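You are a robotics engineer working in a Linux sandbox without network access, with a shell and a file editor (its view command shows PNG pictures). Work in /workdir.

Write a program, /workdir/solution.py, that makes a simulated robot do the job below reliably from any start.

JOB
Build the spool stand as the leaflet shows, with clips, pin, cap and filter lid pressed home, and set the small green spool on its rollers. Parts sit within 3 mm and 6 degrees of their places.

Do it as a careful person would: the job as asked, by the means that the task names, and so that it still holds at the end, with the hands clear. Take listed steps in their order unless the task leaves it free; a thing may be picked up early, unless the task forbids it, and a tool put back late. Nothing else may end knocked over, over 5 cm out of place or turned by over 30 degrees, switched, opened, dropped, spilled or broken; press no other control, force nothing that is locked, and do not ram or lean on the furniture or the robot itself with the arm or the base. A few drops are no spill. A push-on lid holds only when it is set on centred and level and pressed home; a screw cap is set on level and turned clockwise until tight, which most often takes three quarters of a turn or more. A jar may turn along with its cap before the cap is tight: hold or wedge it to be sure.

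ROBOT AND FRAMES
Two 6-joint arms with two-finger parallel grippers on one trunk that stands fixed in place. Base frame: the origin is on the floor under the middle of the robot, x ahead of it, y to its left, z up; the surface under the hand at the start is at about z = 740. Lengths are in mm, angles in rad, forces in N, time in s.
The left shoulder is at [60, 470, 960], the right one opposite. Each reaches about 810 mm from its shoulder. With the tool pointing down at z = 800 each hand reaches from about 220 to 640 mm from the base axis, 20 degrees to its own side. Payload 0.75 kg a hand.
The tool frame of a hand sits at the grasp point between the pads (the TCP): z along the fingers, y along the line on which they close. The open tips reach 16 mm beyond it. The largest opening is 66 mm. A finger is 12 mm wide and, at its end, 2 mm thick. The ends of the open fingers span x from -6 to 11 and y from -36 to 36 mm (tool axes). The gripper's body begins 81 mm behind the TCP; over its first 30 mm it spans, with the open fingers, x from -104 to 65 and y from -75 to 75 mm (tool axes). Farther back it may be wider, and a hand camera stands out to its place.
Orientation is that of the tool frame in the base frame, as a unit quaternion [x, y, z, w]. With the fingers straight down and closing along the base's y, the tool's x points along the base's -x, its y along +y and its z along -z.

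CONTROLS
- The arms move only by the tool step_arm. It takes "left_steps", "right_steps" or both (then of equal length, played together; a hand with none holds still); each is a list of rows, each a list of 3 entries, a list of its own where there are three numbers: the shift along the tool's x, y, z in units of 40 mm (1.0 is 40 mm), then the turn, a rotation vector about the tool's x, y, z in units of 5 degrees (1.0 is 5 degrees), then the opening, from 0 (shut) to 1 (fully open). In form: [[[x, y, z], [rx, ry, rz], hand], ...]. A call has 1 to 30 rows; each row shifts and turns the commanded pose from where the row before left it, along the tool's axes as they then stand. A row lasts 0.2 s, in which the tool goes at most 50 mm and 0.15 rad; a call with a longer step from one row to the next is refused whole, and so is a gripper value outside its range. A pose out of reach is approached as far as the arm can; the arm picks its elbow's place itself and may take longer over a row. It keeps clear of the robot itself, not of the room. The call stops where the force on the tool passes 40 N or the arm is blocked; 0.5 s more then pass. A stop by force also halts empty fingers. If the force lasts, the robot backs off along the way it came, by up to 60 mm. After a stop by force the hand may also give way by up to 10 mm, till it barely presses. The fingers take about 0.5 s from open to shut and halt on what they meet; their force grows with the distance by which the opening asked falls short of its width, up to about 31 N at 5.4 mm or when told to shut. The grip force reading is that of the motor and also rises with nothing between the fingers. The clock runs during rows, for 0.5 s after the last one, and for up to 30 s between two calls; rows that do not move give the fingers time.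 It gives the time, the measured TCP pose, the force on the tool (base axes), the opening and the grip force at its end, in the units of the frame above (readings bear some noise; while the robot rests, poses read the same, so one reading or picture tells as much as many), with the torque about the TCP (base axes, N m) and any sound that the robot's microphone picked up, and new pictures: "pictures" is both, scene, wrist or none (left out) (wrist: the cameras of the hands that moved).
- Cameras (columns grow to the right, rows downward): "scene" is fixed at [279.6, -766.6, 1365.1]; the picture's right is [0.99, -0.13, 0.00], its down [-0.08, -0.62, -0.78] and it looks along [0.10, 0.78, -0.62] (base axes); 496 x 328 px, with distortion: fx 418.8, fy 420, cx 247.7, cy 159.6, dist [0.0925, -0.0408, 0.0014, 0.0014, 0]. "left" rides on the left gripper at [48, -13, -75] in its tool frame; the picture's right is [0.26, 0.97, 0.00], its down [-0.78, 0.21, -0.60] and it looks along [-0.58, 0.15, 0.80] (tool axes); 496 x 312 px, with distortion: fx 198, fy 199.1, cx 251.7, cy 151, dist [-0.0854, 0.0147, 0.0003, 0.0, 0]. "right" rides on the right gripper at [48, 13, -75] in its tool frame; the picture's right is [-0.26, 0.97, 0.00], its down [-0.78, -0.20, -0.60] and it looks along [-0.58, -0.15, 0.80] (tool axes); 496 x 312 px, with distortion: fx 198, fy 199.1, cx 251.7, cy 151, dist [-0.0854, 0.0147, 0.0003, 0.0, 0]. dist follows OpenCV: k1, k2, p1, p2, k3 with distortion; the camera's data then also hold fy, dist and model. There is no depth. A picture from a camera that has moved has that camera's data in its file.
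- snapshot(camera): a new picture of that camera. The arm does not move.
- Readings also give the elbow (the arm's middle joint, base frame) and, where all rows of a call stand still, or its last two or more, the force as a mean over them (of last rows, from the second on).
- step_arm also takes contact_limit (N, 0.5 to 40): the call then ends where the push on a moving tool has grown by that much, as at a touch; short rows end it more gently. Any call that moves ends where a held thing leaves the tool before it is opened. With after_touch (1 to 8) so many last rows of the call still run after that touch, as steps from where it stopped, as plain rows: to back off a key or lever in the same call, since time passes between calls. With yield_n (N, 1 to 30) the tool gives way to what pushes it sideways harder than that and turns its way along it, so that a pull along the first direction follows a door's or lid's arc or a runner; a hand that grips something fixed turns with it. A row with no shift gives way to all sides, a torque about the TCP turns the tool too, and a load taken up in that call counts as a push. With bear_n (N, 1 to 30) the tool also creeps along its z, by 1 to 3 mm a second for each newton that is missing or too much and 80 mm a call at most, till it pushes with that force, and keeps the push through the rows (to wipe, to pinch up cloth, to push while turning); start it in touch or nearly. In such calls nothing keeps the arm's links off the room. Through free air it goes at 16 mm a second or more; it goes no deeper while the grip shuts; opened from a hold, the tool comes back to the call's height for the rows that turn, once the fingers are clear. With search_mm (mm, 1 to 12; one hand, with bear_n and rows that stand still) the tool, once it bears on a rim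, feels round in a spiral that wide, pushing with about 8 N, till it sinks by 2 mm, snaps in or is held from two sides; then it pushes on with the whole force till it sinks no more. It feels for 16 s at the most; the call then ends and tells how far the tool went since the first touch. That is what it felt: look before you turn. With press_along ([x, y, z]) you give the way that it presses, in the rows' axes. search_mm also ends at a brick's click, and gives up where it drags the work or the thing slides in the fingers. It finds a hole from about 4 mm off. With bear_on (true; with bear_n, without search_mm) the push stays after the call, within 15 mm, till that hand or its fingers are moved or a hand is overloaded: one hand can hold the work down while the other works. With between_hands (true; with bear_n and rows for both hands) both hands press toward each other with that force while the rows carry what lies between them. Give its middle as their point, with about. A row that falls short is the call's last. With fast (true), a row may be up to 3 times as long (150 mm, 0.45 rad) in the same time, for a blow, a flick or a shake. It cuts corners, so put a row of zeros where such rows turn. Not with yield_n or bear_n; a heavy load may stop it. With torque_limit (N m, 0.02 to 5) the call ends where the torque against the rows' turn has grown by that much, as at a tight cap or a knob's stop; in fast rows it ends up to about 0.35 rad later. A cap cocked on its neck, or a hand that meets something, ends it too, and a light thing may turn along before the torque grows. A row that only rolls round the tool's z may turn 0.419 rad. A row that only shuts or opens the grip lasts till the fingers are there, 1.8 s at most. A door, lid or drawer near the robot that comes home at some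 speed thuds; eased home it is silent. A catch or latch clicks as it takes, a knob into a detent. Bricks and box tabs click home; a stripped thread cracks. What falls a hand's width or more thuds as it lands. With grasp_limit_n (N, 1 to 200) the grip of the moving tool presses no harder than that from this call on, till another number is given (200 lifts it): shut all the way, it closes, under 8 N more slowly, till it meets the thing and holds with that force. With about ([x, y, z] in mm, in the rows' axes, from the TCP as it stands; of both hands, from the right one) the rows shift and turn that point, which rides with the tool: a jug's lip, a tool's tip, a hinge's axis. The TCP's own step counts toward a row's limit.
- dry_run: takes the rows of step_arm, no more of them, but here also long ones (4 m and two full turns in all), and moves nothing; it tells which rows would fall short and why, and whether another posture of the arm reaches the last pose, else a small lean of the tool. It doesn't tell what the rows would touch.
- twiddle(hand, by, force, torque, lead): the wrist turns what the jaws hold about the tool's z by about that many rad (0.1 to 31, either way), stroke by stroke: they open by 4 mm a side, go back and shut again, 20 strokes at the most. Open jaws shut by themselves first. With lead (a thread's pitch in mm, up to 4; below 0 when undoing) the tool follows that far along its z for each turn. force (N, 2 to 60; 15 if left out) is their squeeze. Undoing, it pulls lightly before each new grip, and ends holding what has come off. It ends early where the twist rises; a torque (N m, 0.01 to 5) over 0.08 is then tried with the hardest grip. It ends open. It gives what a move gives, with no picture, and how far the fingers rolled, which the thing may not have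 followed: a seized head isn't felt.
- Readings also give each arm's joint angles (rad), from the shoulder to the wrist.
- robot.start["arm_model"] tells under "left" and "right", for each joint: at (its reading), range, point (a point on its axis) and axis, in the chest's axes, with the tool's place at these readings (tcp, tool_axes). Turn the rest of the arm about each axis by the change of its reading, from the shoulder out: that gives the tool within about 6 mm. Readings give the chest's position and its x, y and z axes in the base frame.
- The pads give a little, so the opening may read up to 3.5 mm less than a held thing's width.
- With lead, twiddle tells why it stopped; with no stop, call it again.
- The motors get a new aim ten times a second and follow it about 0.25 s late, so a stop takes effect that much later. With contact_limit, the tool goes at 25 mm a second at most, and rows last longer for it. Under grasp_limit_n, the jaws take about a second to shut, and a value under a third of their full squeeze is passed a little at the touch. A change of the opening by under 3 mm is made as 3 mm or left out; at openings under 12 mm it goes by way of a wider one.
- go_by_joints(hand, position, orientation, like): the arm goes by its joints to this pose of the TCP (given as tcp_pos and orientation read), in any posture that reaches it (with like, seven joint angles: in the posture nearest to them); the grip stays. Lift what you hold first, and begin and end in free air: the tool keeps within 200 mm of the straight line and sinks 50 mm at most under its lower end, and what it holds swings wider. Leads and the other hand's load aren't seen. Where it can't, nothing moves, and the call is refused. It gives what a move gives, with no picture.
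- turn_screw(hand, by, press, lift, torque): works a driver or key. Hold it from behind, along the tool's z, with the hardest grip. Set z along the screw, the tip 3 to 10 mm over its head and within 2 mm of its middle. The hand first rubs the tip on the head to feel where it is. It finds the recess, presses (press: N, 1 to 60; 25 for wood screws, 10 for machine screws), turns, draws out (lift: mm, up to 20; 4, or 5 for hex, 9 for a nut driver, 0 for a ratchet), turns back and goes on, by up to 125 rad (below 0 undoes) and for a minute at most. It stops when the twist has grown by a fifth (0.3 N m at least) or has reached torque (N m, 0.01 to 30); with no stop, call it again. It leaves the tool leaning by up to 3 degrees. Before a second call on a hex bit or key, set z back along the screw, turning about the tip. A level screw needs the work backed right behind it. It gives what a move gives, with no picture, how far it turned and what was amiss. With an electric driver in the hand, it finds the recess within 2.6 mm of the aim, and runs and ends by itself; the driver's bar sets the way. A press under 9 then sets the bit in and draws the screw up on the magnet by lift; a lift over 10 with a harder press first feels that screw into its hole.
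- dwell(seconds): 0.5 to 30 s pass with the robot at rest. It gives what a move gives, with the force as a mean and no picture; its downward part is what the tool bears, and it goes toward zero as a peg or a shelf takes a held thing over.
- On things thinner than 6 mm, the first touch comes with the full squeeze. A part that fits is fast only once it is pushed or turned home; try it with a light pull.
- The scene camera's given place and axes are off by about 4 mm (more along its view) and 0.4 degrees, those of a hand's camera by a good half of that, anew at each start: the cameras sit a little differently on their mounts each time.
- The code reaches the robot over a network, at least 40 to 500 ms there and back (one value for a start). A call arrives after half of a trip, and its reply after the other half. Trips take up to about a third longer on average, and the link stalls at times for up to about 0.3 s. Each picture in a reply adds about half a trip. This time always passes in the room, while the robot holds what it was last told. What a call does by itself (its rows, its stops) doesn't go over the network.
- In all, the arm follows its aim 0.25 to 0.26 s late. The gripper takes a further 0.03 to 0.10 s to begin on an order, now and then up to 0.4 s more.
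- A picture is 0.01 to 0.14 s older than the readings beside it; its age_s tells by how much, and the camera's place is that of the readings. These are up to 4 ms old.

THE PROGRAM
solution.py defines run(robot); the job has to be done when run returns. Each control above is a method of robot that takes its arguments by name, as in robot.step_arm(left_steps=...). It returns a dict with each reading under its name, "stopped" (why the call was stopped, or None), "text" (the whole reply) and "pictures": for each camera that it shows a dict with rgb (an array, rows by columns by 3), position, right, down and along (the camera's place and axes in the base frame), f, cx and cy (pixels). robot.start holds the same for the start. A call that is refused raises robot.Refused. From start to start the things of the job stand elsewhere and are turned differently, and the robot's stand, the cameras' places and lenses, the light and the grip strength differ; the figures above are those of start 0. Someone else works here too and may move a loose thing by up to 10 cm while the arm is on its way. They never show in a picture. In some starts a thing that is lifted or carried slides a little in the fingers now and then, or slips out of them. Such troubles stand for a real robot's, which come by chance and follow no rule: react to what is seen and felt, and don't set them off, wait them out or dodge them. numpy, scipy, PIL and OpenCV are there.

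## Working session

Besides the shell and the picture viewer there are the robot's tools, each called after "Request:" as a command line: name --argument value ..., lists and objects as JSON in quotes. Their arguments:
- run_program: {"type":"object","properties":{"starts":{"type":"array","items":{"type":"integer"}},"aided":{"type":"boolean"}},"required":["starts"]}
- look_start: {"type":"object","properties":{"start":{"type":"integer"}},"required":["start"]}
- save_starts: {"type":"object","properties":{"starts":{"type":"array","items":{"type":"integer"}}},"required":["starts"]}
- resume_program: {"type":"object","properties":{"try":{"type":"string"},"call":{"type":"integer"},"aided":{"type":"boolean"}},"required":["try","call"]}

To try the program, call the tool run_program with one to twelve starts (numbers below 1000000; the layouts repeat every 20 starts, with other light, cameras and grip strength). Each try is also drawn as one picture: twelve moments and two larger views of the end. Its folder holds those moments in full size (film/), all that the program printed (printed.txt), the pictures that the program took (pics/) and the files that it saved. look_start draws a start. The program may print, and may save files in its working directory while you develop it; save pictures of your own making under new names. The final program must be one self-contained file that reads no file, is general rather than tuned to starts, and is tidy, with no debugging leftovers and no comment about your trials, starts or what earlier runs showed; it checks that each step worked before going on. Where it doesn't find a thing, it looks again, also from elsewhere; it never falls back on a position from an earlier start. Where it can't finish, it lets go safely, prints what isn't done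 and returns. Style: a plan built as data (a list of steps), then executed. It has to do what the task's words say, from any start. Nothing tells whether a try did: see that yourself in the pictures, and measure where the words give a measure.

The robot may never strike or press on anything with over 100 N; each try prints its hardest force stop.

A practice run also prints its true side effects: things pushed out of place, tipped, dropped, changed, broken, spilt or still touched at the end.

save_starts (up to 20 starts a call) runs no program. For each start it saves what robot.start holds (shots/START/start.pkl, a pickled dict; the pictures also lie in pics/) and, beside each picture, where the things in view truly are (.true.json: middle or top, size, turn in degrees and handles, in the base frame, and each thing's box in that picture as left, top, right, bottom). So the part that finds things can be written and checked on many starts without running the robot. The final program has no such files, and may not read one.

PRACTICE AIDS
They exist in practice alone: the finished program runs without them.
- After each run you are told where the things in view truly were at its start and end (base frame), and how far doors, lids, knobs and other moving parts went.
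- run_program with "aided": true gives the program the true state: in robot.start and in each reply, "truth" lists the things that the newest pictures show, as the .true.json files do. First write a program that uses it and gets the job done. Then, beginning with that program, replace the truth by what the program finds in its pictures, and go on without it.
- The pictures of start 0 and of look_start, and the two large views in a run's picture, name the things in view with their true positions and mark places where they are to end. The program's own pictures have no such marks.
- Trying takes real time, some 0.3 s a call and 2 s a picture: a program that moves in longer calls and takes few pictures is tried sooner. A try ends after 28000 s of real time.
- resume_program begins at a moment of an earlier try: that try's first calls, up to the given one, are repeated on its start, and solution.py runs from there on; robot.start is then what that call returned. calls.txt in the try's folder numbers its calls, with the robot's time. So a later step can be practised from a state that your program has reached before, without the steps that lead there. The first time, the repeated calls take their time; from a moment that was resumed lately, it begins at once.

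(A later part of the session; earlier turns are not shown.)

```bash
cd /workdir && cat src/e_view* src/f_arm* src/g_belief*
```

```text
# ---------------------------------------------------------------- pictures


class View:
    """One hand camera's picture, balanced so that the table has its known colour."""

    def __init__(self, picture, cast_colour=None):
        rgb = np.ascontiguousarray(picture["rgb"][..., :3], np.float32) / 255
        wood = wood_colour(rgb)
        self.cast_colour = next(c for c in (cast_colour, wood, COLOURS["wood"]) if c is not None)
        rgb = rgb * np.float32(np.divide(COLOURS["wood"], self.cast_colour))
        if wood is not None:
            rgb *= np.sum(self.cast_colour) / wood.sum()
        self.labels, self.light = name_colours(rgb), rgb ** GAMMA
        self.size = np.array(rgb.shape[1::-1])
        self.focal = np.array([picture["f"], picture.get("fy", picture["f"])], float)
        self.centre = np.array([picture["cx"], picture["cy"]], float)
        self.dist = np.array(picture.get("dist", np.zeros(5)), float)
        axes = np.c_[picture["right"], picture["down"], picture["along"]]
        self.reported = pose(picture["position"], Rotation.from_matrix(axes).as_matrix())
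        self.hidden = np.zeros(rgb.shape[:2], np.uint8)

    def bend(self, xy):
        k1, k2, p1, p2, k3 = self.dist
        x, y = xy[..., 0], xy[..., 1]
        r = x * x + y * y
        radial = 1 + r * (k1 + r * (k2 + r * k3))
        return np.stack([x * radial + 2 * p1 * x * y + p2 * (r + 2 * x * x),
                         y * radial + 2 * p2 * x * y + p1 * (r + 2 * y * y)], -1)

    def project(self, points):
        """Pixels of points given in the camera's frame."""
        xy = np.clip(points[..., :2] / np.maximum(points[..., 2:], 1e-3), -3, 3)
        return self.bend(xy) * self.focal + self.centre

    def rays(self, pixels):
        """Unit rays through pixels, in the camera's frame."""
        goal = (np.asarray(pixels, float) - self.centre) / self.focal
        xy = goal.copy()
        for _ in range(8):
            xy += goal - self.bend(xy)
        return unit(np.concatenate([xy, np.ones_like(xy[..., :1])], -1))

    def hide(self, triangles, margin):
        """Marks the pixels that these triangles (camera's frame) cover."""
        sides = np.roll(triangles, -1, 1) - triangles
        outlines = triangles[:, :, None] + sides[:, :, None] * np.linspace(0, 1, 6, False)[:, None]
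        for outline in np.rint(self.project(outlines.reshape(len(triangles), -1, 3))).astype(np.int32):
            cv2.fillPoly(self.hidden, [outline], 1)
            cv2.polylines(self.hidden, [outline], True, 1, 2 * margin + 1)

    def shows(self, pixels, margin=2):
        """Which pixels lie in the picture and are not hidden."""
        inside = ((pixels >= margin) & (pixels <= self.size - 1 - margin)).all(-1)
        return inside & (self.read(self.hidden, pixels) == 0)

    def read(self, image, pixels):
        at = np.clip(np.rint(pixels).astype(int), 0, self.size - 1)
        return image[at[..., 1], at[..., 0]]

    def sample(self, pixels):
        grid = np.asarray(pixels, np.float32).reshape(len(pixels), -1, 2)
        found = cv2.remap(self.light, grid, None, cv2.INTER_CUBIC, borderMode=cv2.BORDER_REPLICATE)
        return found.reshape(pixels.shape[:-1] + (3,))


@dataclass
class Edges:
    """Model points that should lie on edges in a picture, and how those edges should look."""
    points: np.ndarray
    normals: np.ndarray
    outward: np.ndarray
    filters: np.ndarray = None
    signed: np.ndarray = None
    found: np.ndarray = None
    strength: np.ndarray = None

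    def search(self, view, T, reach):
        """Looks up to reach pixels to either side of each model point for its edge in the picture."""
        pixels = view.project(carry(T, self.points))
        steps = np.arange(-reach - 1.5, reach + 1.6, 0.5)
        lines = pixels[:, None] + steps[:, None] * self.normals[:, None]
        aside = self.normals[:, None, ::-1] * (1, -1)
        colours = sum(view.sample(lines + k * aside) for k in (-1, 0, 1)) / 3
        profile = (colours * self.filters[:, None]).sum(-1)
        slope = (profile[:, 4:] - profile[:, :-4]) + (profile[:, 3:-1] - profile[:, 1:-3])
        slope = np.where(self.signed[:, None], slope, np.abs(slope)) * view.shows(lines[:, 2:-2])
        steps, middle = steps[3:-3], slope[:, 1:-1]
        grain = 0.004 + 0.05 * np.linalg.norm(colours[:, 3:-3], axis=-1)
        clear = np.clip(middle / grain - 1, 0, None) * (middle >= slope[:, :-2]) * (middle > slope[:, 2:])
        best = (np.sqrt(clear) * np.exp(-0.5 * (steps / (0.9 * reach)) ** 2)).argmax(1)
        rows = np.arange(len(best))
        low, top, high = slope[rows, best], slope[rows, best + 1], slope[rows, best + 2]
        offset = steps[best] + 0.25 * (high - low) / np.maximum(2 * top - low - high, 1e-6)
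        self.strength = np.minimum(clear[rows, best] / 2.5, 1)
        self.found = pixels + np.clip(offset, -reach - 1, reach + 1)[:, None] * self.normals

    def misses(self, view, T):
        """How far each found edge lies from its model point (pixels), and the slope of that by a twist of T."""
        seen = carry(T, self.points)
        pixels = view.project(seen)
        slopes = np.stack([((view.project(seen + 0.01 * a) - pixels) * self.normals).sum(1) * 100
                           for a in (X, Y, Z)], 1)
        return ((self.found - pixels) * self.normals).sum(1), np.c_[slopes, np.cross(seen, slopes)]

    def agreement(self, view, T):
        """The share of the model's edges that the picture bears out."""
        return np.mean((np.abs(self.misses(view, T)[0]) < 1.0) & (self.strength > 0.1))


def visible_edges(view, placed, index, spacing=2.5):
    """The edges of placed[index] that the camera sees, given everything else that is placed."""
    shape, T = placed[index]
    step = max(0.7, spacing * np.linalg.norm(carry(T, shape.middle)) / view.focal[0])
    outlines = [solid.outline(inverse(T)[:3, 3], step) for solid in shape.solids if solid.edges != "none"]
    points, tangents = (np.vstack(part) for part in zip(*outlines))
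    seen = carry(T, points)
    pixels = view.project(seen)
    way = view.project(seen + 0.1 * tangents @ T[:3, :3].T) - pixels
    normals = unit(way[:, ::-1] * (1, -1))
    keep = (seen[:, 2] > 10) & (np.linalg.norm(way, axis=1) * seen[:, 2] > 0.03 * view.focal[0])
    keep &= view.shows(pixels + 2 * normals) & view.shows(pixels - 2 * normals)
    points, pixels, normals, reach = points[keep], pixels[keep], normals[keep], np.linalg.norm(seen[keep], axis=1)
    probes = pixels + np.array([-0.1, 0.1, -1.6, 1.6])[:, None, None] * normals
    depth, facing, owner, colour = (found.reshape((4, len(points)) + found.shape[1:])
                                    for found in cast(placed, view.rays(probes.reshape(-1, 2))))
    slack = 1.0 + 0.012 * reach
    own = (owner[:2] == index) & (np.abs(depth[:2] - reach) < slack)
    keep = own.any(0) & (depth[:2].min(0) > reach - slack) & (colour[:2] == colour[2:]).all(0)
    backdrop = view.read(view.labels, pixels + np.array([-5, 5])[:, None, None] * normals) == COLOUR["wood"]
    colour = np.where((owner[:2] < 0) & (backdrop | (shape.colour == "white")), COLOUR["wood"], colour[:2])
    before, after = PALETTE[colour] ** GAMMA
    contrast, brighter = unit(after) - unit(before), (after - before).sum(1)
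    tinted = np.linalg.norm(contrast, axis=1) > 0.2
    crease = (facing[0] * facing[1]).sum(1) < 0.6
    keep &= (colour[0] != colour[1]) | ((crease | ~own.all(0)) & (colour[0] != COLOUR["black"]))
    keep &= tinted | (((facing[:2] * facing[2:]).sum(-1) > 0.5) | (owner[:2] != index)).all(0)
    on_black = (colour == COLOUR["black"]).any(0)
    tinted &= ~on_black
    if shape.colour == "steel":
        keep &= ~((colour == COLOUR["black"]) & (owner[:2] != index)).any(0)
    sign = np.where(on_black | (np.abs(brighter) > 1.0), np.sign(brighter), 0)
    if shape.colour == "white":
        own &= facing[:2] @ T[:3, 2] > 0.9
        keep &= own.any(0) & ((owner == index) | (owner < 0)).all(0)
        sign = np.where(own[1], 1, -1)
    filters = np.where(tinted[:, None], unit(contrast), unit(before + after) * np.where(sign < 0, -1, 1)[:, None])
    if shape.colour == "steel":
        on_white = (colour == COLOUR["white"]).any(0)
        filters[on_white], sign[on_white] = 0.5 * filters[on_white], 0
    outward = own[0].astype(float) - own[1]
    return Edges(*(part[keep] for part in (points, normals, outward, filters, tinted | (sign != 0))))


@dataclass
class Patch:
    """How well a shape covers its likeness in a picture once shifted, and how far its edges may then still be off."""
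    overlap: float = 0.0
    area: float = 0.0
    share: float = 0.0
    pixel: np.ndarray = None
    point: np.ndarray = None
    reach: float = 4.0

    def __bool__(self):
        return self.pixel is not None


def match_outline(view, placed, index, radius):
    """Slides the edges of placed[index] by up to radius pixels onto edges in the picture."""
    edges = visible_edges(view, placed, index, 1.5)
    if len(edges.points) < 12:
        return Patch()
    pixels, steps = view.project(carry(placed[index][1], edges.points)), np.arange(-int(radius), int(radius) + 1)
    shifts = np.stack(np.meshgrid(steps, steps), -1).reshape(-1, 2)
    before, after = (view.sample(pixels + shifts[:, None] + k * edges.normals) for k in both(0.7))
    slope = ((after - before) * edges.filters).sum(-1) / (0.004 + 0.025 * np.linalg.norm(before + after, axis=-1))
    worth = (np.tanh(np.where(edges.signed, slope, np.abs(slope)) / 4) * view.shows(pixels + shifts[:, None])).mean(1)
    best = (worth - 0.08 * (shifts ** 2).sum(1) / radius ** 2).argmax()
    middle = edges.points.mean(0)
    return Patch(worth[best], np.prod(np.ptp(pixels, axis=0)), 1.0,
                 view.project(carry(placed[index][1], middle)) + shifts[best], middle, 2.5)


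def match_patch(view, placed, index, radius):
    """Slides the silhouette of placed[index] by up to radius pixels onto the pixels of the colour that it shows."""
    shape, T = placed[index]
    if shape.colour == "steel":
        return match_outline(view, placed, index, min(radius, 24))
    corners = view.project(carry(T, shape.corners))
    rim = 3 + 0.05 * min(np.ptp(corners, axis=0).max(), 150)
    low, high = np.maximum(corners.min(0) - rim, -20), np.minimum(corners.max(0) + rim, view.size + 20)
    if (high - low < 4).any() or carry(T, shape.middle)[2] < 20:
        return Patch()
    stride = max(1, int(np.sqrt(np.prod(high - low) / 1500)))
    pad, low = int(radius / stride) + 1, np.rint(low)
    columns, rows = ((high - low) / stride).astype(int) + 1
    wide = low + stride * np.stack(np.meshgrid(np.arange(-pad, columns + pad), np.arange(-pad, rows + pad)), -1)
    pixels = wide[pad:-pad, pad:-pad].reshape(-1, 2)
    rays = view.rays(pixels)
    depth, _, owner, colour = cast(placed, rays)
    shares = np.bincount(colour[owner == index], minlength=len(COLOUR))
    hue = COLOUR[shape.colour] if shares[COLOUR[shape.colour]] >= 0.12 * shares.sum() else shares.argmax()
    alike = colour == hue
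    own = alike & (owner == index)
    if shape.colour == "white":
        own &= np.abs(carry(inverse(T), rays * np.where(own, depth, 0)[:, None])[:, 2]) < 0.5
    if own.sum() < 6:
        return Patch()
    inner = np.float32(own).reshape(rows, columns)
    ring = cv2.dilate(inner, np.ones((2 * int(rim / stride) + 3,) * 2)) * ~alike.reshape(rows, columns)
    shown, right = view.shows(wide, 0), view.read(view.labels, wide) == hue
    hits, lacks, strays = (cv2.matchTemplate(np.float32(image), np.float32(mask), cv2.TM_CCORR) for image, mask in (
        (shown & right, inner), (shown & ~right, inner), (shown & right, ring)))
    shifts = stride * np.stack(np.meshgrid(*[np.arange(-pad, pad + 1)] * 2), -1)
    worth = hits - lacks - strays - 0.1 * np.sqrt(own.sum()) * np.linalg.norm(shifts, axis=-1) / stride
    best = np.unravel_index(worth.argmax(), worth.shape)
    middle = np.flatnonzero(own)[np.linalg.norm(pixels[own] - pixels[own].mean(0), axis=1).argmin()]
    seen = hits[best] + lacks[best]
    return Patch(hits[best] / max(seen + strays[best], 1), seen * stride ** 2, seen / own.sum(),
                 pixels[middle] + shifts[best], carry(inverse(T), rays[middle] * depth[middle]),
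                 4 + 0.16 * stride * np.sqrt(abs(seen)))


# ---------------------------------------------------------------- arm kinematics

UPPER_ARM, ELBOW_BEND, FOREARM, HAND_LENGTH = 305.93, 0.1958, 300.0, 199.8
JOINT_RANGES = np.array([[-3.05, 3.05], [-1.81, 1.22], [0.04, 3.1], [-3.05, 3.05], [0.25, 2.19], [-3.05, 3.05]])
JOINT_SPARE = np.array([0.05, 0.04, 0.5, 0.1, 0.08, 0.15])


def shoulder(side):
    return np.array([60.0, 470.0 if side == "left" else -470.0, 960.0])


def links(side, q):
    """The frames that the six joints turn, and the tool's pose."""
    T, frames = pose(shoulder(side)), []
    for axis, angle, length in zip((Z, Y, Y, Z, Y, Z), q + (0, ELBOW_BEND, -ELBOW_BEND, 0, 0, 0),
                                   (0, UPPER_ARM, FOREARM, 0, 0, HAND_LENGTH)):
        T = T @ spin(axis, angle)
        frames.append((T[:3, 3], T[:3, :3] @ axis))
        T = T @ shift(z=length)
    return frames, T


def tool_pose(side, q):
    return links(side, q)[1]


def arm_points(side, T):
    """Points along the forearm and the hand, for a tool pose."""
    (elbow, _), (wrist, _) = links(side, joints_for(side, T))[0][2:4]
    return np.vstack([np.linspace(elbow, wrist, 8), np.linspace(wrist, T[:3, 3], 6)])


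def joint_twists(side, q):
    """Shift of the origin and turn, in the base frame, for each joint's turn (one per column)."""
    return np.array([np.r_[np.cross(point, axis), axis] for point, axis in links(side, q)[0]]).T


def joints_for(side, T):
    """Joint angles for a tool pose, with the elbow up; too far a pose gives a straight arm."""
    wrist = T[:3, 3] - T[:3, 2] * HAND_LENGTH - shoulder(side)
    far = min(np.linalg.norm(wrist), UPPER_ARM + FOREARM - 0.01)
    swing, dip = np.arctan2(wrist[1], wrist[0]), np.arctan2(np.hypot(*wrist[:2]), wrist[2])
    upper, fore = (np.arccos(np.clip((a * a + far * far - b * b) / (2 * a * far), -1, 1))
                   for a, b in ((UPPER_ARM, FOREARM), (FOREARM, UPPER_ARM)))
    M = (spin(Z, swing) @ spin(Y, dip + fore))[:3, :3].T @ T[:3, :3]
    return np.array([swing, dip - upper - ELBOW_BEND, upper + fore + ELBOW_BEND, np.arctan2(M[1, 2], M[0, 2]),
                     np.arccos(np.clip(M[2, 2], -1, 1)), np.arctan2(M[2, 1], -M[2, 0])])


def within_reach(side, T, spare=JOINT_SPARE):
    """Whether the arm takes this pose with something to spare at each joint."""
    q = joints_for(side, T)
    return bool(((q > JOINT_RANGES[:, 0] + spare) & (q < JOINT_RANGES[:, 1] - spare)).all())


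def downward(yaw, lean=0.0):
    """The tool pointing down with its camera looking along yaw, its tips leaning that way."""
    return spin(Z, yaw) @ spin(Y, np.pi - lean)


# ---------------------------------------------------------------- estimates


def spread(shift_mm, turn_degrees):
    """Standard deviations of a pose."""
    return np.r_[np.broadcast_to(shift_mm, 3), np.broadcast_to(turn_degrees, 3) * DEG]


class Belief:
    """One joint Gaussian over the errors of all estimates, six numbers each."""

    def __init__(self):
        self.members, self.cov = [], np.zeros((0, 0))

    def slot(self, member):
        start = 6 * self.members.index(member)
        return slice(start, start + 6)

    def reset(self, member, sigma):
        """Forgets what was known of a member, or takes it in."""
        if member not in self.members:
            self.members.append(member)
            self.cov = np.pad(self.cov, (0, 6))
        self.fade(member, 0.0)
        self.doubt(member, sigma)

    def fade(self, member, kept):
        self.cov[self.slot(member)] *= kept
        self.cov[:, self.slot(member)] *= kept

    def doubt(self, member, sigma):
        """Adds uncertainty, given as standard deviations or as rows of independent shifts and turns."""
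        rows = np.diag(sigma) if np.ndim(sigma) == 1 else sigma
        self.cov[self.slot(member), self.slot(member)] += rows.T @ rows

    def drop(self, member):
        kept = np.delete(np.arange(len(self.cov)), self.slot(member))
        self.cov = self.cov[np.ix_(kept, kept)]
        self.members.remove(member)

    def hand_over(self, body, carrier):
        """From now on the body moves with another carrier."""
        twists, T = self.twists(body), body.pose
        body.carrier, body.value = carrier, T if carrier is None else inverse(carrier.pose) @ T
        change = np.eye(len(self.cov))
        change[self.slot(body)] = np.linalg.solve(body.twists()[0][1], twists - self.twists(carrier))
        self.cov = change @ self.cov @ change.T

    def correct(self, step):
        for member, part in zip(self.members, step.reshape(-1, 6)):
            member.correct(part)

    def save(self):
        return list(self.members), self.cov.copy(), [member.value for member in self.members]

    def restore(self, saved):
        self.members, self.cov = list(saved[0]), saved[1].copy()
        for member, value in zip(self.members, saved[2]):
            member.value = value

    def twists(self, thing):
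        """The twist of a body or hand in the base frame by each of the estimated numbers."""
        twists = np.zeros((6, len(self.cov)))
        while thing is not None:
            for member, part in thing.twists():
                if member in self.members:
                    twists[:, self.slot(member)] += part
            thing = thing.carrier
        return twists

    def slopes(self, camera, body):
        """The twist of a body in a camera's frame by each of the estimated numbers."""
        return adjoint(inverse(camera.pose)) @ (self.twists(body) - self.twists(camera))


def adjoint(T):
    """Takes twists (shift of the origin, turn) out of the frame that T places."""
    return np.block([[T[:3, :3], skew(T[:3, 3]) @ T[:3, :3]], [np.zeros((3, 3)), T[:3, :3]]])


@dataclass(eq=False)
class Angles:
    """What has to be added to an arm's joint readings."""
    value: np.ndarray

    def correct(self, step):
        self.value = self.value + step


@dataclass(eq=False)
class Body:
    """A thing with its pose in the frame of what carries it: a hand, another body, or None for the room."""
    kind: object
    value: np.ndarray
    carrier: object = None
    sightings: int = 0

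    @property
    def pose(self):
        return self.value if self.carrier is None else self.carrier.pose @ self.value

    @property
    def position(self):
        return self.pose[:3, 3]

    @property
    def upright(self):
        return tilt(self.pose) < 45 * DEG

    @property
    def shape(self):
        return SHAPES[self.kind]

    def correct(self, step):
        self.value = nudge(self.value, step)

    def twists(self):
        return [(self, adjoint(self.pose @ pose(turn=self.value[:3, :3].T)))]
```

```bash
cd /workdir && cat src/h_hand* src/i_sight*
```

```text
# ---------------------------------------------------------------- hands

FULL_OPENING = 66.0
OFFSET_SIGMA = np.array([0.8, 0.8, 0.8, 2.5, 2.5, 3.0]) * DEG
SLACK_SIGMA = np.array([0.6, 0.8, 0.8, 2.5, 2.5, 2.5]) * 1e-3
DRAG = np.array([[0, -16, -4, 0, -2, -2], [4, 12.5, 6.5, 0, 0, 3]]).T * 1e-3
STIFFNESS = np.array([70, 280, 280, 33, 110, 15]) * 1e3
DRAG_NOISE = np.array([1.0, 2.0, 3.0, 3.0, 4.0, 3.0]) * 1e-3


class Hand:
    """One arm: its readings, its estimated true pose, and moves that allow for the joints' friction."""
    carrier = None

    def __init__(self, robot, side, belief):
        self.robot, self.side, self.belief = robot, side, belief
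        self.offsets, self.slack = Angles(np.zeros(6)), Angles(np.zeros(6))
        belief.reset(self.offsets, OFFSET_SIGMA)
        belief.reset(self.slack, SLACK_SIGMA)
        self.joints, self.mount, self.cast_colour = None, None, None
        self.fingers = [Body((name, side), np.eye(4), self) for name in ("tip", "blade") for side in (1, -1)]
        self.snapped = self.lost = False
        self.take(robot.start)
        self.command, self.grip, self.adrift = self.reading, FULL_OPENING, True
        self.drag, self.drag_cov = DRAG.copy(), np.tile(np.diag([4e-3, 1e-3]) ** 2, (6, 1, 1))
        self.mount = inverse(self.reading) @ self.view.reported
        self.cast_colour = self.view.cast_colour
        self.camera = Body(None, self.mount, self)
        belief.reset(self.camera, spread(3.0, 0.35))

    @property
    def pose(self):
        return tool_pose(self.side, self.joints + self.offsets.value + self.slack.value)

    @property
    def position(self):
        return self.pose[:3, 3]

    def held_up(self, goal):
        """Whether the tool bears on something above this pose."""
        return self.force[2] > 7 and self.position[2] > goal[2, 3] + 1

    def twists(self):
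        twists = joint_twists(self.side, self.joints + self.offsets.value)
        return [(self.offsets, twists), (self.slack, twists)]

    def take(self, reply):
        """Takes in the readings and the picture of a reply."""
        self.reply = reply  # dev
        self.view = None
        self.snapped |= "snap" in reply.get("text", "").partition("heard:")[2].partition("\n")[0]
        self.lost |= "left the tool" in reply.get("text", "")
        self.opening = reply[self.side + "_opening"]
        self.force = np.array(reply.get(self.side + "_mean force", reply[self.side + "_contact_force"]))
        for finger in self.fingers:
            finger.value = shift(y=finger.kind[1] * self.opening / 2)
        turn = Rotation.from_quat(reply[self.side + "_orientation"]).as_matrix()
        if self.side in (reply.get("pictures") or {}):
            self.view = View(reply["pictures"][self.side], self.cast_colour)
            if self.mount is not None:
                turn = (self.view.reported @ inverse(self.mount))[:3, :3]
        self.reading = pose(reply[self.side + "_tcp_pos"], turn)
        before, self.joints = self.joints, joints_for(self.side, self.reading)
        if before is not None:
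            kept = np.exp(-np.linalg.norm(self.joints - before) / 0.25)
            self.slack.value = self.slack.value * kept
            self.belief.fade(self.slack, kept)
            self.belief.doubt(self.slack, SLACK_SIGMA * np.sqrt(1 - kept ** 2))
        return reply

    def aim(self, goal):
        """The joint readings at which the tool truly has this pose."""
        return joints_for(self.side, goal) - self.offsets.value - self.slack.value

    def send(self, commands, look=False, **options):
        """Plays commanded poses as rows, one pose each."""
        for first in range(0, len(commands), 30):
            rows, played = [], [self.command] + commands[first:first + 30]
            for last, command in zip(played, played[1:]):
                step = inverse(last) @ command
                rows.append([list(step[:3, 3] / 40), list(rotvec(step) / DEG / 5), self.grip / FULL_OPENING])
            pictures = {"pictures": "wrist"} if look and first + 30 >= len(commands) else {}
            reply = self.take(self.robot.step_arm(**{self.side + "_steps": rows}, **pictures, **options))
            self.command = played[-1]
            if reply["stopped"] or "out of reach" in reply["text"]:
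                self.command = min((nudge(a, gap(a, b) * t) for a, b in zip(played, played[1:])
                                    for t in np.linspace(0, 1, 21)),
                                   key=lambda T: np.linalg.norm(T[:3, 3] - self.reading[:3, 3]))
                if "measured one" in reply["text"]:
                    self.command = self.resting_command()
                self.drag_cov[:, 0, 0] += 5e-3 ** 2
                self.adrift = True
                return False
        return True

    def resting_command(self, swing=0.0):
        """The command under which the arm, on its way down, would come to rest where it is; the first joint may lag."""
        return tool_pose(self.side, self.joints + self.drag[:, 0] + np.r_[swing, 0.7 * self.drag[1:3, 1], 0, 0, 0])

    def path(self, start, goal, speed):
        """Poses that take the wrist straight to a goal, rolling the way round that it allows."""
        a, b = joints_for(self.side, start), joints_for(self.side, goal)
        roll = (b[0] - a[0]) - (b[5] - a[5]) - (b[3] * np.cos(b[4]) - a[3] * np.cos(a[4]))
        roll += wrap(heading(goal) - heading(start) - roll)
        start, goal = start @ shift(z=-HAND_LENGTH), goal @ shift(z=-HAND_LENGTH)
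        step = gap(start, pose(goal[:3, 3], (spin(Z, -roll) @ goal)[:3, :3]))
        count = int(max(np.linalg.norm(step[:3]), 300 * np.hypot(roll, np.linalg.norm(step[3:]))) / (0.2 * speed)) + 1
        return [nudge(nudge(start, step * t), np.r_[0, 0, 0, 0, 0, roll * t]) @ shift(z=HAND_LENGTH)
                for t in np.arange(1, count + 1) / count]

    def go(self, *goals, speed=150.0, look=False, free=True, push=0.0):
        """Moves through true tool poses, leading each joint by as much as its friction holds it back."""
        start, joints, commands, way = self.pose, self.joints, [], np.zeros(6)
        give = np.r_[-Z, np.cross(self.position, -Z)] @ joint_twists(self.side, joints) * push / STIFFNESS
        for goal in goals:
            for T in self.path(start, goal, speed):
                aim = self.aim(T)
                way, joints = np.clip(0.5 * way + (aim - joints) / 1e-3, -1, 1), aim
                way[0] /= 1 + min(4, ((aim[0] - self.joints[0]) / 0.03) ** 2)
                commands += self.bridge(commands[-1] if commands else self.command,
                                        tool_pose(self.side, aim + give + self.drag[:, 0] + way * self.drag[:, 1]))
            start = goal
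        before = self.joints
        arrived = self.send(commands + commands[-1:], look)
        if arrived and free and not push and not self.held_up(goals[-1]):
            self.learn_drag(way, np.abs(self.joints - before).max())
        return arrived

    @staticmethod
    def bridge(last, command):
        """The command, in as many rows as its distance from the last one asks for."""
        step = gap(last, command)
        count = int(max(np.linalg.norm(step[:3]) / 48, np.linalg.norm(step[3:]) / 0.145)) + 1
        return [nudge(last, step * (k + 1) / count) for k in range(count)]

    def learn_drag(self, way, travel):
        """Updates each joint's sag and friction from how far it came to rest behind its command."""
        behind = joints_for(self.side, self.command) - self.joints
        for drag, cov, lag, sign, noise in zip(self.drag, self.drag_cov, behind, way, DRAG_NOISE):
            cov += np.diag([(0.015 * travel) ** 2 + (0.6 * noise) ** 2, (0.001 * travel) ** 2])
            slope = np.array([1.0, sign])
            gain = cov @ slope / (slope @ cov @ slope + noise ** 2)
            drag += gain * (lag - slope @ drag)
            cov -= np.outer(gain, slope @ cov)

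    def settle(self, goal, within, tries=4, look=False):
        """Goes to a pose and corrects until the readings put the tool near enough to it."""
        for _ in range(tries):
            self.go(goal, speed=80.0)
            if (np.abs(gap(self.pose, goal)[:3]) < within).all() or self.held_up(goal):
                break
        if look:
            self.snapshot()

    def feel_round(self, width):
        """Bears lightly down and spirals till the load sinks in; the force then tells how far aside the command lies."""
        self.send([self.command] * 2, bear_n=3, search_mm=width, press_along=list(-self.pose[2, :3]))
        self.send([self.command] * 6)
        twist = np.cross(self.position - shoulder(self.side), self.force)[2]
        self.command, self.adrift = self.resting_command(-twist / STIFFNESS[0]), True

    def resync(self):
        """In free air: makes the robot's commanded pose a known one again."""
        if not self.adrift:
            return
        with suppress(self.robot.Refused):
            self.take(self.robot.go_by_joints(hand=self.side, position=list(self.command[:3, 3]),
                                              orientation=list(Rotation.from_matrix(self.command[:3, :3]).as_quat())))
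            self.adrift = False

    def snapshot(self):
        self.send([self.command], look=True)

    def set_grip(self, opening, look=False):
        """Moves the fingers, with no lead left on the joints, so that the arm does not creep meanwhile."""
        self.grip = float(np.clip(opening, 0, FULL_OPENING))
        if not opening:
            self.snapped = self.lost = False
        for _ in range(2):
            still = tool_pose(self.side, self.joints + self.drag[:, 0])
            if self.send(self.bridge(self.command, still) + [still] * 2, look):
                break


# ---------------------------------------------------------------- seeing

RESTING = spread((25, 25, 0.3), (0.2, 0.2, 10))
FALLEN = spread((25, 25, 7), (3, 3, 10))
SHOVED = spread((25, 25, 0), (0, 0, 10))
PINCH = np.array([5.4, 0.0, 7.0])
SLIPS = [(0.8, 0.3, 0), *[(1, 0.5, way * swing) for swing in (10, 20, 32, 45) for way in (1, -1)], (4, 0.5, 0), (10, 6, 0)]
LEANS = [np.array([np.cos(a), np.sin(a), 0]) * lean * DEG for lean in (10, 20) for a in np.arange(10) * 36 * DEG]
LEAST_AGREEMENT = {"base": 0.8, "holder": 0.6, "pin": 0.6}
LEAST_MERIT = {"holder": 0.3}
FARTHEST_MOVE, GREATEST_SURPRISE = 160.0, 45.0
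WORK_ZONE = np.array([[230, -620], [680, 680]])


class Sight:
    """Finds things in the hands' pictures, and refines their poses together with the arms' calibration."""

    def __init__(self, belief, hands):
        self.belief, self.vacated, self.fallen = belief, [], set()
        self.fingers = [finger for hand in hands for finger in hand.fingers]
        self.worth = 0  # dev

    @property
    def bodies(self):
        return [member for member in self.belief.members if isinstance(member, Body) and member.kind]

    def of_kind(self, kind):
        return [body for body in self.bodies if body.kind == kind]

    def placed(self, hand, first):
        """All shapes in the camera's frame, that of the given body first."""
        to_camera = inverse(hand.camera.pose)
        others = [body for body in self.bodies + self.fingers if body is not first]
        return [(body.shape, to_camera @ body.pose) for body in [first] + others]

    @staticmethod
    def mask_fingers(hand, parts=(FINGER_ROOT,)):
        hand.view.hidden[:] = 0
        for tip in hand.fingers[:2]:
            for points in parts:
                corners = carry(inverse(hand.camera.value) @ tip.value, points * (1, tip.kind[1], 1))
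                hand.view.hide(corners[ConvexHull(points).simplices], 2)

    def mask_whole_fingers(self, hand):
        self.mask_fingers(hand, (FINGER_ROOT, np.vstack([FINGER_TIP, FINGER_WAIST])))

    def solve(self, hand, sightings, rounds, scale):
        """Gauss-Newton steps on what the picture shows; returns the information about all estimates."""
        for _ in range(rounds):
            matrix, pull = self.prior.copy(), -self.prior @ self.moved
            for body, edges in sightings:
                miss, slopes = edges.misses(hand.view, inverse(hand.camera.pose) @ body.pose)
                weight = edges.strength / (1 + (miss / scale) ** 2) / max(0.6, scale) ** 2
                slopes = np.c_[slopes, edges.outward]
                H, g = slopes.T @ (slopes * weight[:, None]), slopes.T @ (weight * miss)
                bloom = H[:6, 6] / (H[6, 6] + 0.35 ** -2)
                A = self.belief.slopes(hand.camera, body)
                matrix += A.T @ (H[:6, :6] - np.outer(bloom, H[6, :6])) @ A
                pull += A.T @ (g[:6] - bloom * g[6])
            step = np.linalg.solve(matrix, pull)
            self.belief.correct(step)
            self.moved += step
        return matrix

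    def fit(self, hand, patches, reach):
        """Pulls bodies onto their patches and then onto their edges; returns how well the worst one agrees."""
        self.prior, self.moved = np.linalg.inv(self.belief.cov), np.zeros(len(self.belief.cov))
        sightings = [(body, Edges(np.tile(patch.point, (2, 1)), np.eye(2), np.zeros(2), strength=np.full(2, 8.0),
                                  found=np.tile(patch.pixel, (2, 1)))) for body, patch in patches.items() if patch]
        matrix = self.solve(hand, sightings, 3, 6.0)
        for reach in [*np.geomspace(reach, 2, 1 + round(1.5 * np.log2(reach / 2))), 2]:
            sightings = []
            for body in patches:
                placed = self.placed(hand, body)
                sightings.append((body, visible_edges(hand.view, placed, 0)))
                if len(sightings[-1][1].points) < 8:
                    return 0.0
                sightings[-1][1].search(hand.view, placed[0][1], reach)
            matrix = self.solve(hand, sightings, 3, 0.22 * reach)
        cov = np.linalg.inv(matrix)
        self.belief.cov = (cov + cov.T) / 2
        if self.moved @ self.prior @ self.moved > GREATEST_SURPRISE:
            return 0.0
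        return min(edges.agreement(hand.view, inverse(hand.camera.pose) @ body.pose) for body, edges in sightings)

    def blur(self, hand, body):
        """How uncertain the place of a body in the picture is, in pixels."""
        middle = carry(inverse(hand.camera.pose) @ body.pose, body.shape.middle)
        slopes = np.c_[np.eye(3), -skew(middle)] @ self.belief.slopes(hand.camera, body)
        across = (np.eye(3) - np.outer(unit(middle), unit(middle))) @ slopes
        return np.sqrt(np.trace(across @ self.belief.cov @ across.T)) * hand.view.focal[0] / max(middle[2], 30)

    def calibrate_camera(self, hand):
        """Places the camera on the hand by the tips of the empty fingers; tells whether they showed clearly."""
        self.mask_fingers(hand)
        saved = self.belief.save()
        patches = {tip: match_patch(hand.view, self.placed(hand, tip), 0, 16) for tip in hand.fingers[:2]}
        if all(patches.values()) and self.fit(hand, patches, 5) > 0.75:
            return True
        self.belief.restore(saved)
        return False

    def track(self, hand, body, drift=None, recalibrate=False):
        """Refines a body by the newest picture; tells whether it was seen.

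        Where that explains the picture better, the body may have drifted, or the arm's calibration be wrong.
        """
        doubts = [{}] + [{body: drift}] * (drift is not None)
        doubts += [{hand.offsets: OFFSET_SIGMA, **{b: SHOVED / 3 for b in self.bodies if b.carrier is None}}] * recalibrate
        return self.best_fit(hand, body, [(body.value, doubt) for doubt in doubts])

    def track_load(self, hand, body):
        """Tracks a held part, which may have slid or swung between the pads."""
        guesses = [(body.value, {})]
        for slide, aside, swing in SLIPS:
            T = shift(*PINCH) @ spin(Y, swing * DEG) @ shift(*-PINCH) @ body.value
            swung = np.r_[np.cross(Y, T[:3, 3] - PINCH), Y] * 5 * DEG
            sunk = np.r_[hand.pose[2, :3] * (slide, 0, slide), 0, 0, 0]
            guesses.append((T, {body: np.vstack([np.diag(spread((aside, 0.1, aside), 0.3)), swung, sunk])}))
        return self.best_fit(hand, body, guesses)

    def track_seated(self, hand, body, seat, height, play):
        """Tracks a part that has been left at about this height over its seat, where it may also stand higher or lean."""
        def standing(height, lean=0 * Z):
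            return nudge(seat, np.r_[height * Z, lean]), {body: play}

        upright = [standing(height), standing(height + 5), (body.value, {body: spread(3, 5)})]
        return self.best_fit(hand, body, upright) or self.best_fit(hand, body, [standing(10, lean) for lean in LEANS])

    def best_fit(self, hand, body, guesses):
        """Fits a body from each guess (pose and doubts) in turn; a later one has to agree clearly better."""
        self.worth = 0  # dev
        if hand.view is None:
            return False
        self.mask_fingers(hand)
        saved = best = self.belief.save()
        needed, expected = LEAST_AGREEMENT.get(body.kind, 0.5), self.edge_count(hand, body)
        for body.value, doubts in guesses:
            for member, sigma in doubts.items():
                self.belief.doubt(member, sigma)
            agreement = self.follow(hand, body) * min(1.0, 1.2 * self.edge_count(hand, body) / expected)
            if agreement > needed:
                best, needed = self.belief.save(), agreement + 0.08
                self.worth = agreement  # dev
                if hand.offsets in doubts: log('recalibrated %.2f' % agreement)  # dev
            self.belief.restore(saved)
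            if needed > 0.95:
                break
        self.belief.restore(best)
        body.sightings += best is not saved
        return best is not saved

    def edge_count(self, hand, body):
        return 1 + len(visible_edges(hand.view, self.placed(hand, body), 0).points)

    def follow(self, hand, body):
        """Fits a body from where it is believed to be; the base's edges count even where shade hides its colour."""
        blur = self.blur(hand, body)
        patch = match_patch(hand.view, self.placed(hand, body), 0, min(3 * blur + 4, 60))
        if patch.overlap > 0.3 and patch.area > 25:
            return self.fit(hand, {body: patch if blur > 2.5 else None}, np.clip(2 * blur + 2, 3, patch.reach))
        return self.fit(hand, {body: None}, min(2 * blur + 3, 10)) if body.kind == "base" and patch else 0.0

    def missing(self, hand, body):
        """Whether the picture plainly shows that a body is not where it is believed to be."""
        if hand.view is None:
            return False
        self.mask_whole_fingers(hand)
        patch = match_patch(hand.view, self.placed(hand, body), 0, min(3 * self.blur(hand, body) + 4, 30))
        return patch.area > 60 and patch.share > 0.6 and patch.overlap < 0.25

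    def crowded(self, body):
        """Whether a body stands where another one is, or a supposed holder where the tray has held another part."""
        taken = [(other.position, 28 if body.kind == "holder" else 14) for other in self.bodies
                 if other is not body and other.carrier is not body] + self.vacated * (body.kind == "holder")
        return any(np.linalg.norm((place - body.position)[:2]) < radius for place, radius in taken)

    def blobs(self, hand, kind):
        """Middle, area and some rays of each blob in the picture that has this kind's colour; steel shows by shade."""
        self.mask_whole_fingers(hand)
        colour = SHAPES[kind].colour.replace("steel", "black")
        mask = np.uint8((hand.view.labels == COLOUR[colour]) & (hand.view.hidden == 0))
        _, blobs, stats, middles = cv2.connectedComponentsWithStats(
            cv2.morphologyEx(mask, cv2.MORPH_OPEN, np.ones((2 if colour == "black" else 3,) * 2)))
        for blob in 1 + np.argsort(-stats[1:, 4])[:30]:
            area = stats[blob, 4]
            yield middles[blob], area, hand.view.rays(np.argwhere(blobs == blob)[::1 + area // 100, ::-1])

    def discover(self, hand, kinds):
        """Takes in the things of these kinds, all of one colour, that show in the picture and are not known yet."""
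        for pixel, area, rays in self.blobs(hand, kinds[0]):
            to_camera = inverse(hand.camera.pose)
            _, _, owner, colour = cast([(body.shape, to_camera @ body.pose) for body in self.bodies], rays)
            explained = colour == COLOUR[SHAPES[kinds[0]].colour] if self.fallen & set(kinds) else owner >= 0
            if explained.mean() < 0.3:
                self.locate(hand, [Body(kind, np.eye(4)) for kind in kinds], pixel, area)

    def relocate(self, hand, body):
        """Seeks a body all over the picture; tells whether it was found."""
        return any(self.locate(hand, [body], pixel, area) for pixel, area, _ in self.blobs(hand, body.kind))

    def locate(self, hand, bodies, pixel, area):
        """Places whichever of the bodies best explains a blob; tells whether any of them does."""
        saved = best = self.belief.save()
        most, before = LEAST_MERIT.get(bodies[0].kind, 0.5), bodies[0].position
        for body in bodies:
            fallen = body.kind in self.fallen
            for body.value, patch in [guess for attitude in [np.eye(4)] + TOPPLED.get(body.kind, []) * fallen
                                      for guess in self.guesses(hand, body, attitude, pixel, area)]:
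                self.belief.reset(body, FALLEN if fallen else RESTING)
                agreement = self.fit(hand, {body: patch}, patch.reach)
                patch = match_patch(hand.view, self.placed(hand, body), 0, 1)
                if (agreement > LEAST_AGREEMENT.get(body.kind, 0.5) and agreement * patch.overlap > most
                        and patch.share > 0.5 and not self.crowded(body)
                        and not (body.sightings and np.linalg.norm(body.position - before) > FARTHEST_MOVE)):
                    most, best = agreement * patch.overlap, self.belief.save()
                    found = body.kind, body.position, '%.2f %.2f' % (agreement, patch.overlap)  # dev
                self.belief.restore(saved)
        self.belief.restore(best)
        if best is not saved: log('found', *found)  # dev
        return best is not saved

    def guesses(self, hand, body, attitude, pixel, area):
        """The likeliest poses in which a body, resting in this attitude, could make a blob of colour."""
        kind, shape, view, camera = body.kind, body.shape, hand.view, hand.camera.pose
        height = (TABLE_Z if kind == "base" else TRAY_Z) - carry(attitude, shape.corners)[:, 2].min()
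        bulk = carry(attitude, shape.solids[0].at[2, 3] * Z)
        ray = camera[:3, :3] @ view.rays(pixel)
        distance = (height + bulk[2] - camera[2, 3]) / min(ray[2], -1e-3)
        x, y, _ = camera[:3, 3] + ray * distance
        radius = shape.radius * view.focal[0] / distance
        in_zone = (WORK_ZONE[0] < (x, y)).all() and ((x, y) < WORK_ZONE[1]).all()
        if not (in_zone and 0.03 < area / radius ** 2 < 8 and distance < (600 if kind == "base" else 380)):
            return []
        if kind == "holder":
            ring = pixel + 1.1 * radius * np.array([[np.cos(a), np.sin(a)] for a in np.arange(40) * 9 * DEG])
            disc = view.read(view.labels, pixel + np.linspace(0, 1.1, 12)[:, None, None] * (ring - pixel))
            if (np.mean(view.shows(ring) & (view.read(view.labels, ring) == COLOUR["grey"])) < 0.7
                    or np.mean(disc > COLOUR["wood"]) > 0.02):
                return []
        guesses = []
        for yaw in range(0, 360 if tilt(attitude) else SYMMETRY.get(kind, 1), 30 if kind == "clip" else 15):
            body.value = flat(x, y, height, yaw * DEG) @ shift(*-bulk[:2]) @ attitude
            guesses.append((body.value, match_patch(view, self.placed(hand, body), 0, 4 + 0.5 * radius)))
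        guesses.sort(key=lambda guess: -guess[1].overlap)
        return [guess for guess in guesses[:4 if kind == "base" or tilt(attitude) else 2] if guess[1].overlap > 0.3]
```

```bash
cd /workdir && cat src/j_ground* src/k_plan* src/z_main*
```

```text
# ---------------------------------------------------------------- room on the table

CELL, MAP_CORNER, MAP_SIZE = 4.0, np.array([140.0, -340.0]), (150, 190)
BASE_RIM = np.array([[x, y] for x in np.linspace(-114, 114, 13) for y in both(50)]
                    + [[x, y] for x in both(122.5) for y in np.linspace(-42, 42, 5)])


def spots(places, points):
    """Where points of the base come to lie for each of its places (x, y, yaw)."""
    turned = np.exp(1j * places[..., 2:]) * (points[:, 0] + 1j * points[:, 1])
    return places[..., None, :2] + np.stack([turned.real, turned.imag], -1)


class Ground:
    """A map of the bare table, over which the base can slide."""

    def __init__(self):
        self.shots, self.room = [], None

    def add(self, hand, base):
        self.shots.append((hand, hand.joints, hand.view, hand.view.hidden.copy(), base and base.pose))

    def draw(self):
        """Works out, for each cell, how far it is to anything that is not bare table."""
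        cells = np.c_[np.indices(MAP_SIZE).reshape(2, -1).T * CELL + MAP_CORNER, np.full(np.prod(MAP_SIZE), TABLE_Z)]
        bare = np.zeros(len(cells), bool)
        for hand, joints, view, hidden, base in self.shots:
            seen = carry(inverse(tool_pose(hand.side, joints + hand.offsets.value) @ hand.camera.value), cells)
            pixels = view.project(seen)
            near = (seen[:, 2] > 20) & (np.linalg.norm(seen, axis=1) < 480)
            bare |= near & view.shows(pixels) & (view.read(view.labels * (1 - hidden), pixels) == COLOUR["wood"])
            if base is not None:
                bare |= (np.abs(carry(inverse(base), cells)[:, :2]) < (126, 54)).all(1)
        self.room = CELL * (ndimage.distance_transform_edt(ndimage.binary_closing(bare.reshape(MAP_SIZE), iterations=2))
                            - 0.5)

    def room_at(self, points):
        return ndimage.map_coordinates(self.room, np.moveaxis((points - MAP_CORNER) / CELL, -1, 0), order=1)

    def route(self, start, drawback):
        """Places (x, y, yaw) along which the base slides to where the drawback is least."""
        strides, counts = np.array([8, 8, 5 * DEG]), np.array([26, 26, 56])
        places = start + strides * (np.moveaxis(np.indices(2 * counts + 1), 0, -1) - counts)
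        middle = self.room_at(places[..., :2]) > 40
        room = np.full(middle.shape, -1.0)
        room[middle] = self.room_at(spots(places[middle], BASE_RIM)).min(-1)
        away = np.abs((places - start) / strides).max(-1)
        open_ = room > np.where(away < 4, min(room[tuple(counts)] - 1, 4), 4)
        toll = 1 + np.clip(16 - room, 0, None) ** 2 / 20 + np.clip(places[..., 0] - 380, 0, None) / 60
        index = np.arange(room.size).reshape(room.shape)
        ends = np.hstack([np.stack([np.delete(index, k, axis).ravel() for k in (0, -1)]) for axis in range(3)])
        ends = ends[:, open_.ravel()[ends].all(0)]
        cost, before = dijkstra(sparse.csr_matrix((toll.ravel()[ends].mean(0), ends), (room.size,) * 2), False,
                                index[tuple(counts)], return_predecessors=True)
        places, reached = places.reshape(-1, 3), np.flatnonzero(np.isfinite(cost))
        tight = np.clip(12 - room.ravel()[reached], 0, None)
        nodes = [reached[(drawback(places[reached]) + 0.6 * tight + 0.02 * cost[reached]).argmin()]]
        while before[nodes[-1]] >= 0:
            nodes.append(before[nodes[-1]])
        return ndimage.uniform_filter1d(np.pad(places[nodes[::-1]], ((1, 1), (0, 0)), "edge"), 3, 0, mode="nearest")


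# ---------------------------------------------------------------- the plan

TIPS = np.array([5.4, 0.0, 15.3])


def hold(point, yaw, lean=0.0):
    """The tool's pose with the middle of its finger tips at a point."""
    return shift(*point) @ downward(yaw, lean) @ shift(*-TIPS)


@dataclass
class Grip:
    """A way to hold a part: its width there, how high the finger tips stay, and the tool's angles in degrees.

    The tips may be shifted along the part's x, and go deeper along the tool's z; the fingers open wider by room.
    """
    width: float
    tips: float
    yaws: tuple = range(0, 360, 20)
    shifts: tuple = (0,)
    price: float = 0.0
    leans: tuple = range(-10, 41, 5)
    rolls: tuple = (0,)
    deeper: float = 0.0
    room: float = 22.0

    @property
    def opening(self):
        return min(self.width + self.room, FULL_OPENING)

    def fills(self, hand):
        return not hand.lost and 0.65 * self.width - 1 < hand.opening < self.width + 2.5

    def holds(self):
        """Poses of the tool in the part's frame, each with a price."""
        return [(spin(Y, roll * DEG) @ hold((x, 0, self.tips), yaw * DEG, lean * DEG) @ shift(z=self.deeper),
                 self.price + 0.1 * abs(lean) + 0.3 * abs(x))
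                for yaw in self.yaws for lean in self.leans for x in self.shifts for roll in self.rolls]


@dataclass
class Part:
    """A kind of part: the side on which it is laid out, its grips, and how it may be rolled in its seat.

    Once toppled, it is put in with one of the steep grips; the flat ones serve to lay it out for that.
    """
    kind: str
    side: str
    grips: list
    steep_grips: list = ()
    flat_grips: list = ()
    rolls: tuple = (0,)
    stored_as: str = None

    @property
    def kinds(self):
        return self.kind, self.stored_as

    def seats(self, place):
        """The equivalent poses of the part in its place on the base."""
        return [flat(*place, yaw * DEG) @ spin(Y, roll * DEG)
                for yaw in range(0, 360, SYMMETRY.get(self.kind, 20)) for roll in self.rolls]


LENGTHWISE, CROSSWISE, ALL_ROUND = (0, 180), (90, 270), range(0, 360, 15)
STEEP, FLAT = range(-55, -24, 5), (-110, -100, -90, -80, -70, 70, 80, 90, 100, 110)
CHEEK = Part("cheek", "left", [Grip(7.6, 33, LENGTHWISE, (0, -12, 12))],
             [Grip(7.1, 41, CROSSWISE, both(46), leans=STEEP, room=6)],
             [Grip(52, 0, CROSSWISE, (-26,), leans=FLAT, rolls=(90,), deeper=2, room=14),
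              Grip(7.1, 42, CROSSWISE, both(46), price=10, leans=FLAT, deeper=2, room=6)])
ROLLER = Part("roller", "left", [Grip(22, -6, CROSSWISE)], rolls=range(-30, 31, 5))
CLIP = Part("clip", "right", [Grip(14, 13.5, LENGTHWISE), Grip(17.6, 17, CROSSWISE, price=12)])
POT = Part("pot", "right", [Grip(30, 20)])
WAD = Part("wad", "right", [Grip(22, 21)])
LID = Part("lid", "right", [Grip(36, 5)])
PIN = Part("pin", "right", [Grip(8, 17)], stored_as="holder")
PULLEY = Part("pulley", "right", [Grip(32, 2.5)])
CAP = Part("cap", "right", [Grip(16, 4.5)])
SPOOL = Part("spool", "left", [Grip(45, 30, LENGTHWISE)],
             [Grip(52, 0, CROSSWISE, (44,), leans=(-90, -80, 80, 90), rolls=ALL_ROUND[::2], deeper=-7, room=14)],
             rolls=ALL_ROUND)


@dataclass(eq=False)
class Step:
    """One part and its place on the base, with heights above that place.

    At its mouth it first meets its seat, and at fall it is let go. From tight on it has to be pressed: with up to
    press newtons while it is held, and then with up to tamp from above. With a slant (degrees), one corner goes first;
    with seek, the hand feels round that far for a narrow mouth. A seat with play has to be met within so many mm.
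    """
    name: str
    part: Part
    place: tuple
    mouth: float
    tight: float = 0.0
    press: float = 0.0
    tamp: float = 0.0
    fall: float = 0.0
    slant: float = 0.0
    seek: float = 0.0
    within: float = 0.0
    rides_on: str = None

    @property
    def end(self):
        return self.tight + self.fall


PLAN = [
    *[Step("cheek in its slot", CHEEK, (CRADLE_X, y, -14), 18.3, slant=5) for y in both(SLOT_Y)],
    *[Step("roller in its notches", ROLLER, (CRADLE_X + x, 0, 20.7), 31) for x in both(NOTCH_X)],
    *[Step("clip over an axle", CLIP, (CRADLE_X + x, y, 26), 12, tight=3, press=26, rides_on="cheek")
      for x in both(NOTCH_X) for y in both(SLOT_Y)],
    Step("filter pot in its hole", POT, (POT_X, 0, -14), 14),
    Step("wad in the pot", WAD, (POT_X, 0, -10), 30, fall=12),
    Step("lid on the pot", LID, (POT_X, 0, 14), 6, tight=0.5, press=14, tamp=32, seek=3),
    Step("pin in its hole", PIN, (PIN_X, 0, -14), 14, tight=6.5, press=14, tamp=32, seek=3),
    Step("pulley on the pin", PULLEY, (PIN_X, 0, 0), 26, fall=3, seek=3),
    Step("cap on the pin", CAP, (PIN_X, 0, 15.5), 10, tight=5, press=14, tamp=32),
    Step("spool on the rollers", SPOOL, (CRADLE_X, 0, 92.2), 22, within=1.5),
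]

KIT = Counter(step.part.kind for step in PLAN)

# Where a hand looks: x and y (toward its own side), the camera's height, and its swing in degrees.
SURVEY = [(420, 0, 300, 0), (420, 0, 220, 40), (400, 0, 200, -35),
          (430, 300, 260, 0), (460, 300, 250, 40), (430, 300, 240, -40)]
SEARCH = [(x, y, 230, swing) for swing in (15, -35) for x in (340, 490) for y in (0, 150, 300, 450)]


# ---------------------------------------------------------------- the job

ATTEMPTS = 8


def carry_out(shop, step, needed):
    """Does one step of the plan, in several attempts if need be."""
    part, near = step.part, np.array([400.0, 0.6 * shoulder(step.part.side)[1]])
    for attempt in range(1, ATTEMPTS + 1):
        fitting = Fitting(shop, step, attempt)
        try:
            shop.find_base(part.side)
            shop.search(part.side, near, partial(shop.knows, needed, part.kinds))
            candidates = shop.loose(*part.kinds)[:needed]
            if not candidates:
                raise Trouble("the part is nowhere to be seen")
            ready = [body for body in candidates if body.upright or not part.flat_grips or body is shop.laid_out]
            if not ready:
                fitting = LayingOut(shop, step, attempt)
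                fitting.run(candidates)
                fitting, ready = Fitting(shop, step, attempt), [shop.laid_out]
            return fitting.run(ready)
        except Trouble as trouble:
            print(f"{step.name}, attempt {attempt}: {trouble}")
            if fitting.body is None or attempt == ATTEMPTS:
                raise
            near = fitting.body.position[:2]
            shop.review(fitting.hand, near)


def due(shop, undone):
    """The steps for the leaflet's next kind of part, the seat farthest from the shoulder first."""
    return sorted((step for step in undone if step.part is undone[0].part),
                  key=lambda step: -np.linalg.norm(carry(shop.base.pose, step.place) - shoulder(step.part.side)))


def run(robot):
    robot = Tap(robot)  # dev
    shop, undone = Shop(robot), list(PLAN)
    try:
        for side in ("right", "left"):
            shop.look_around(side, SURVEY)
        log(' '.join('%s%s' % (b.kind, b.position[:2]) for b in shop.sight.bodies))  # dev
        shop.position_base()
        while undone:
            dump(shop, 'ck%03d.pkl' % robot.calls)  # dev
            steps = due(shop, undone)
            carry_out(shop, steps[0], len(steps))
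            undone.remove(steps[0])
    except (Trouble, robot.Refused) as trouble:
        print(f"Giving up: {trouble}. Not done: {', '.join(step.name for step in undone)}.")
    else:
        print("The spool stand is built and the spool is on its rollers.")
    for hand in shop.hands.values():
        shop.park(hand)
    finish(shop)  # dev
```

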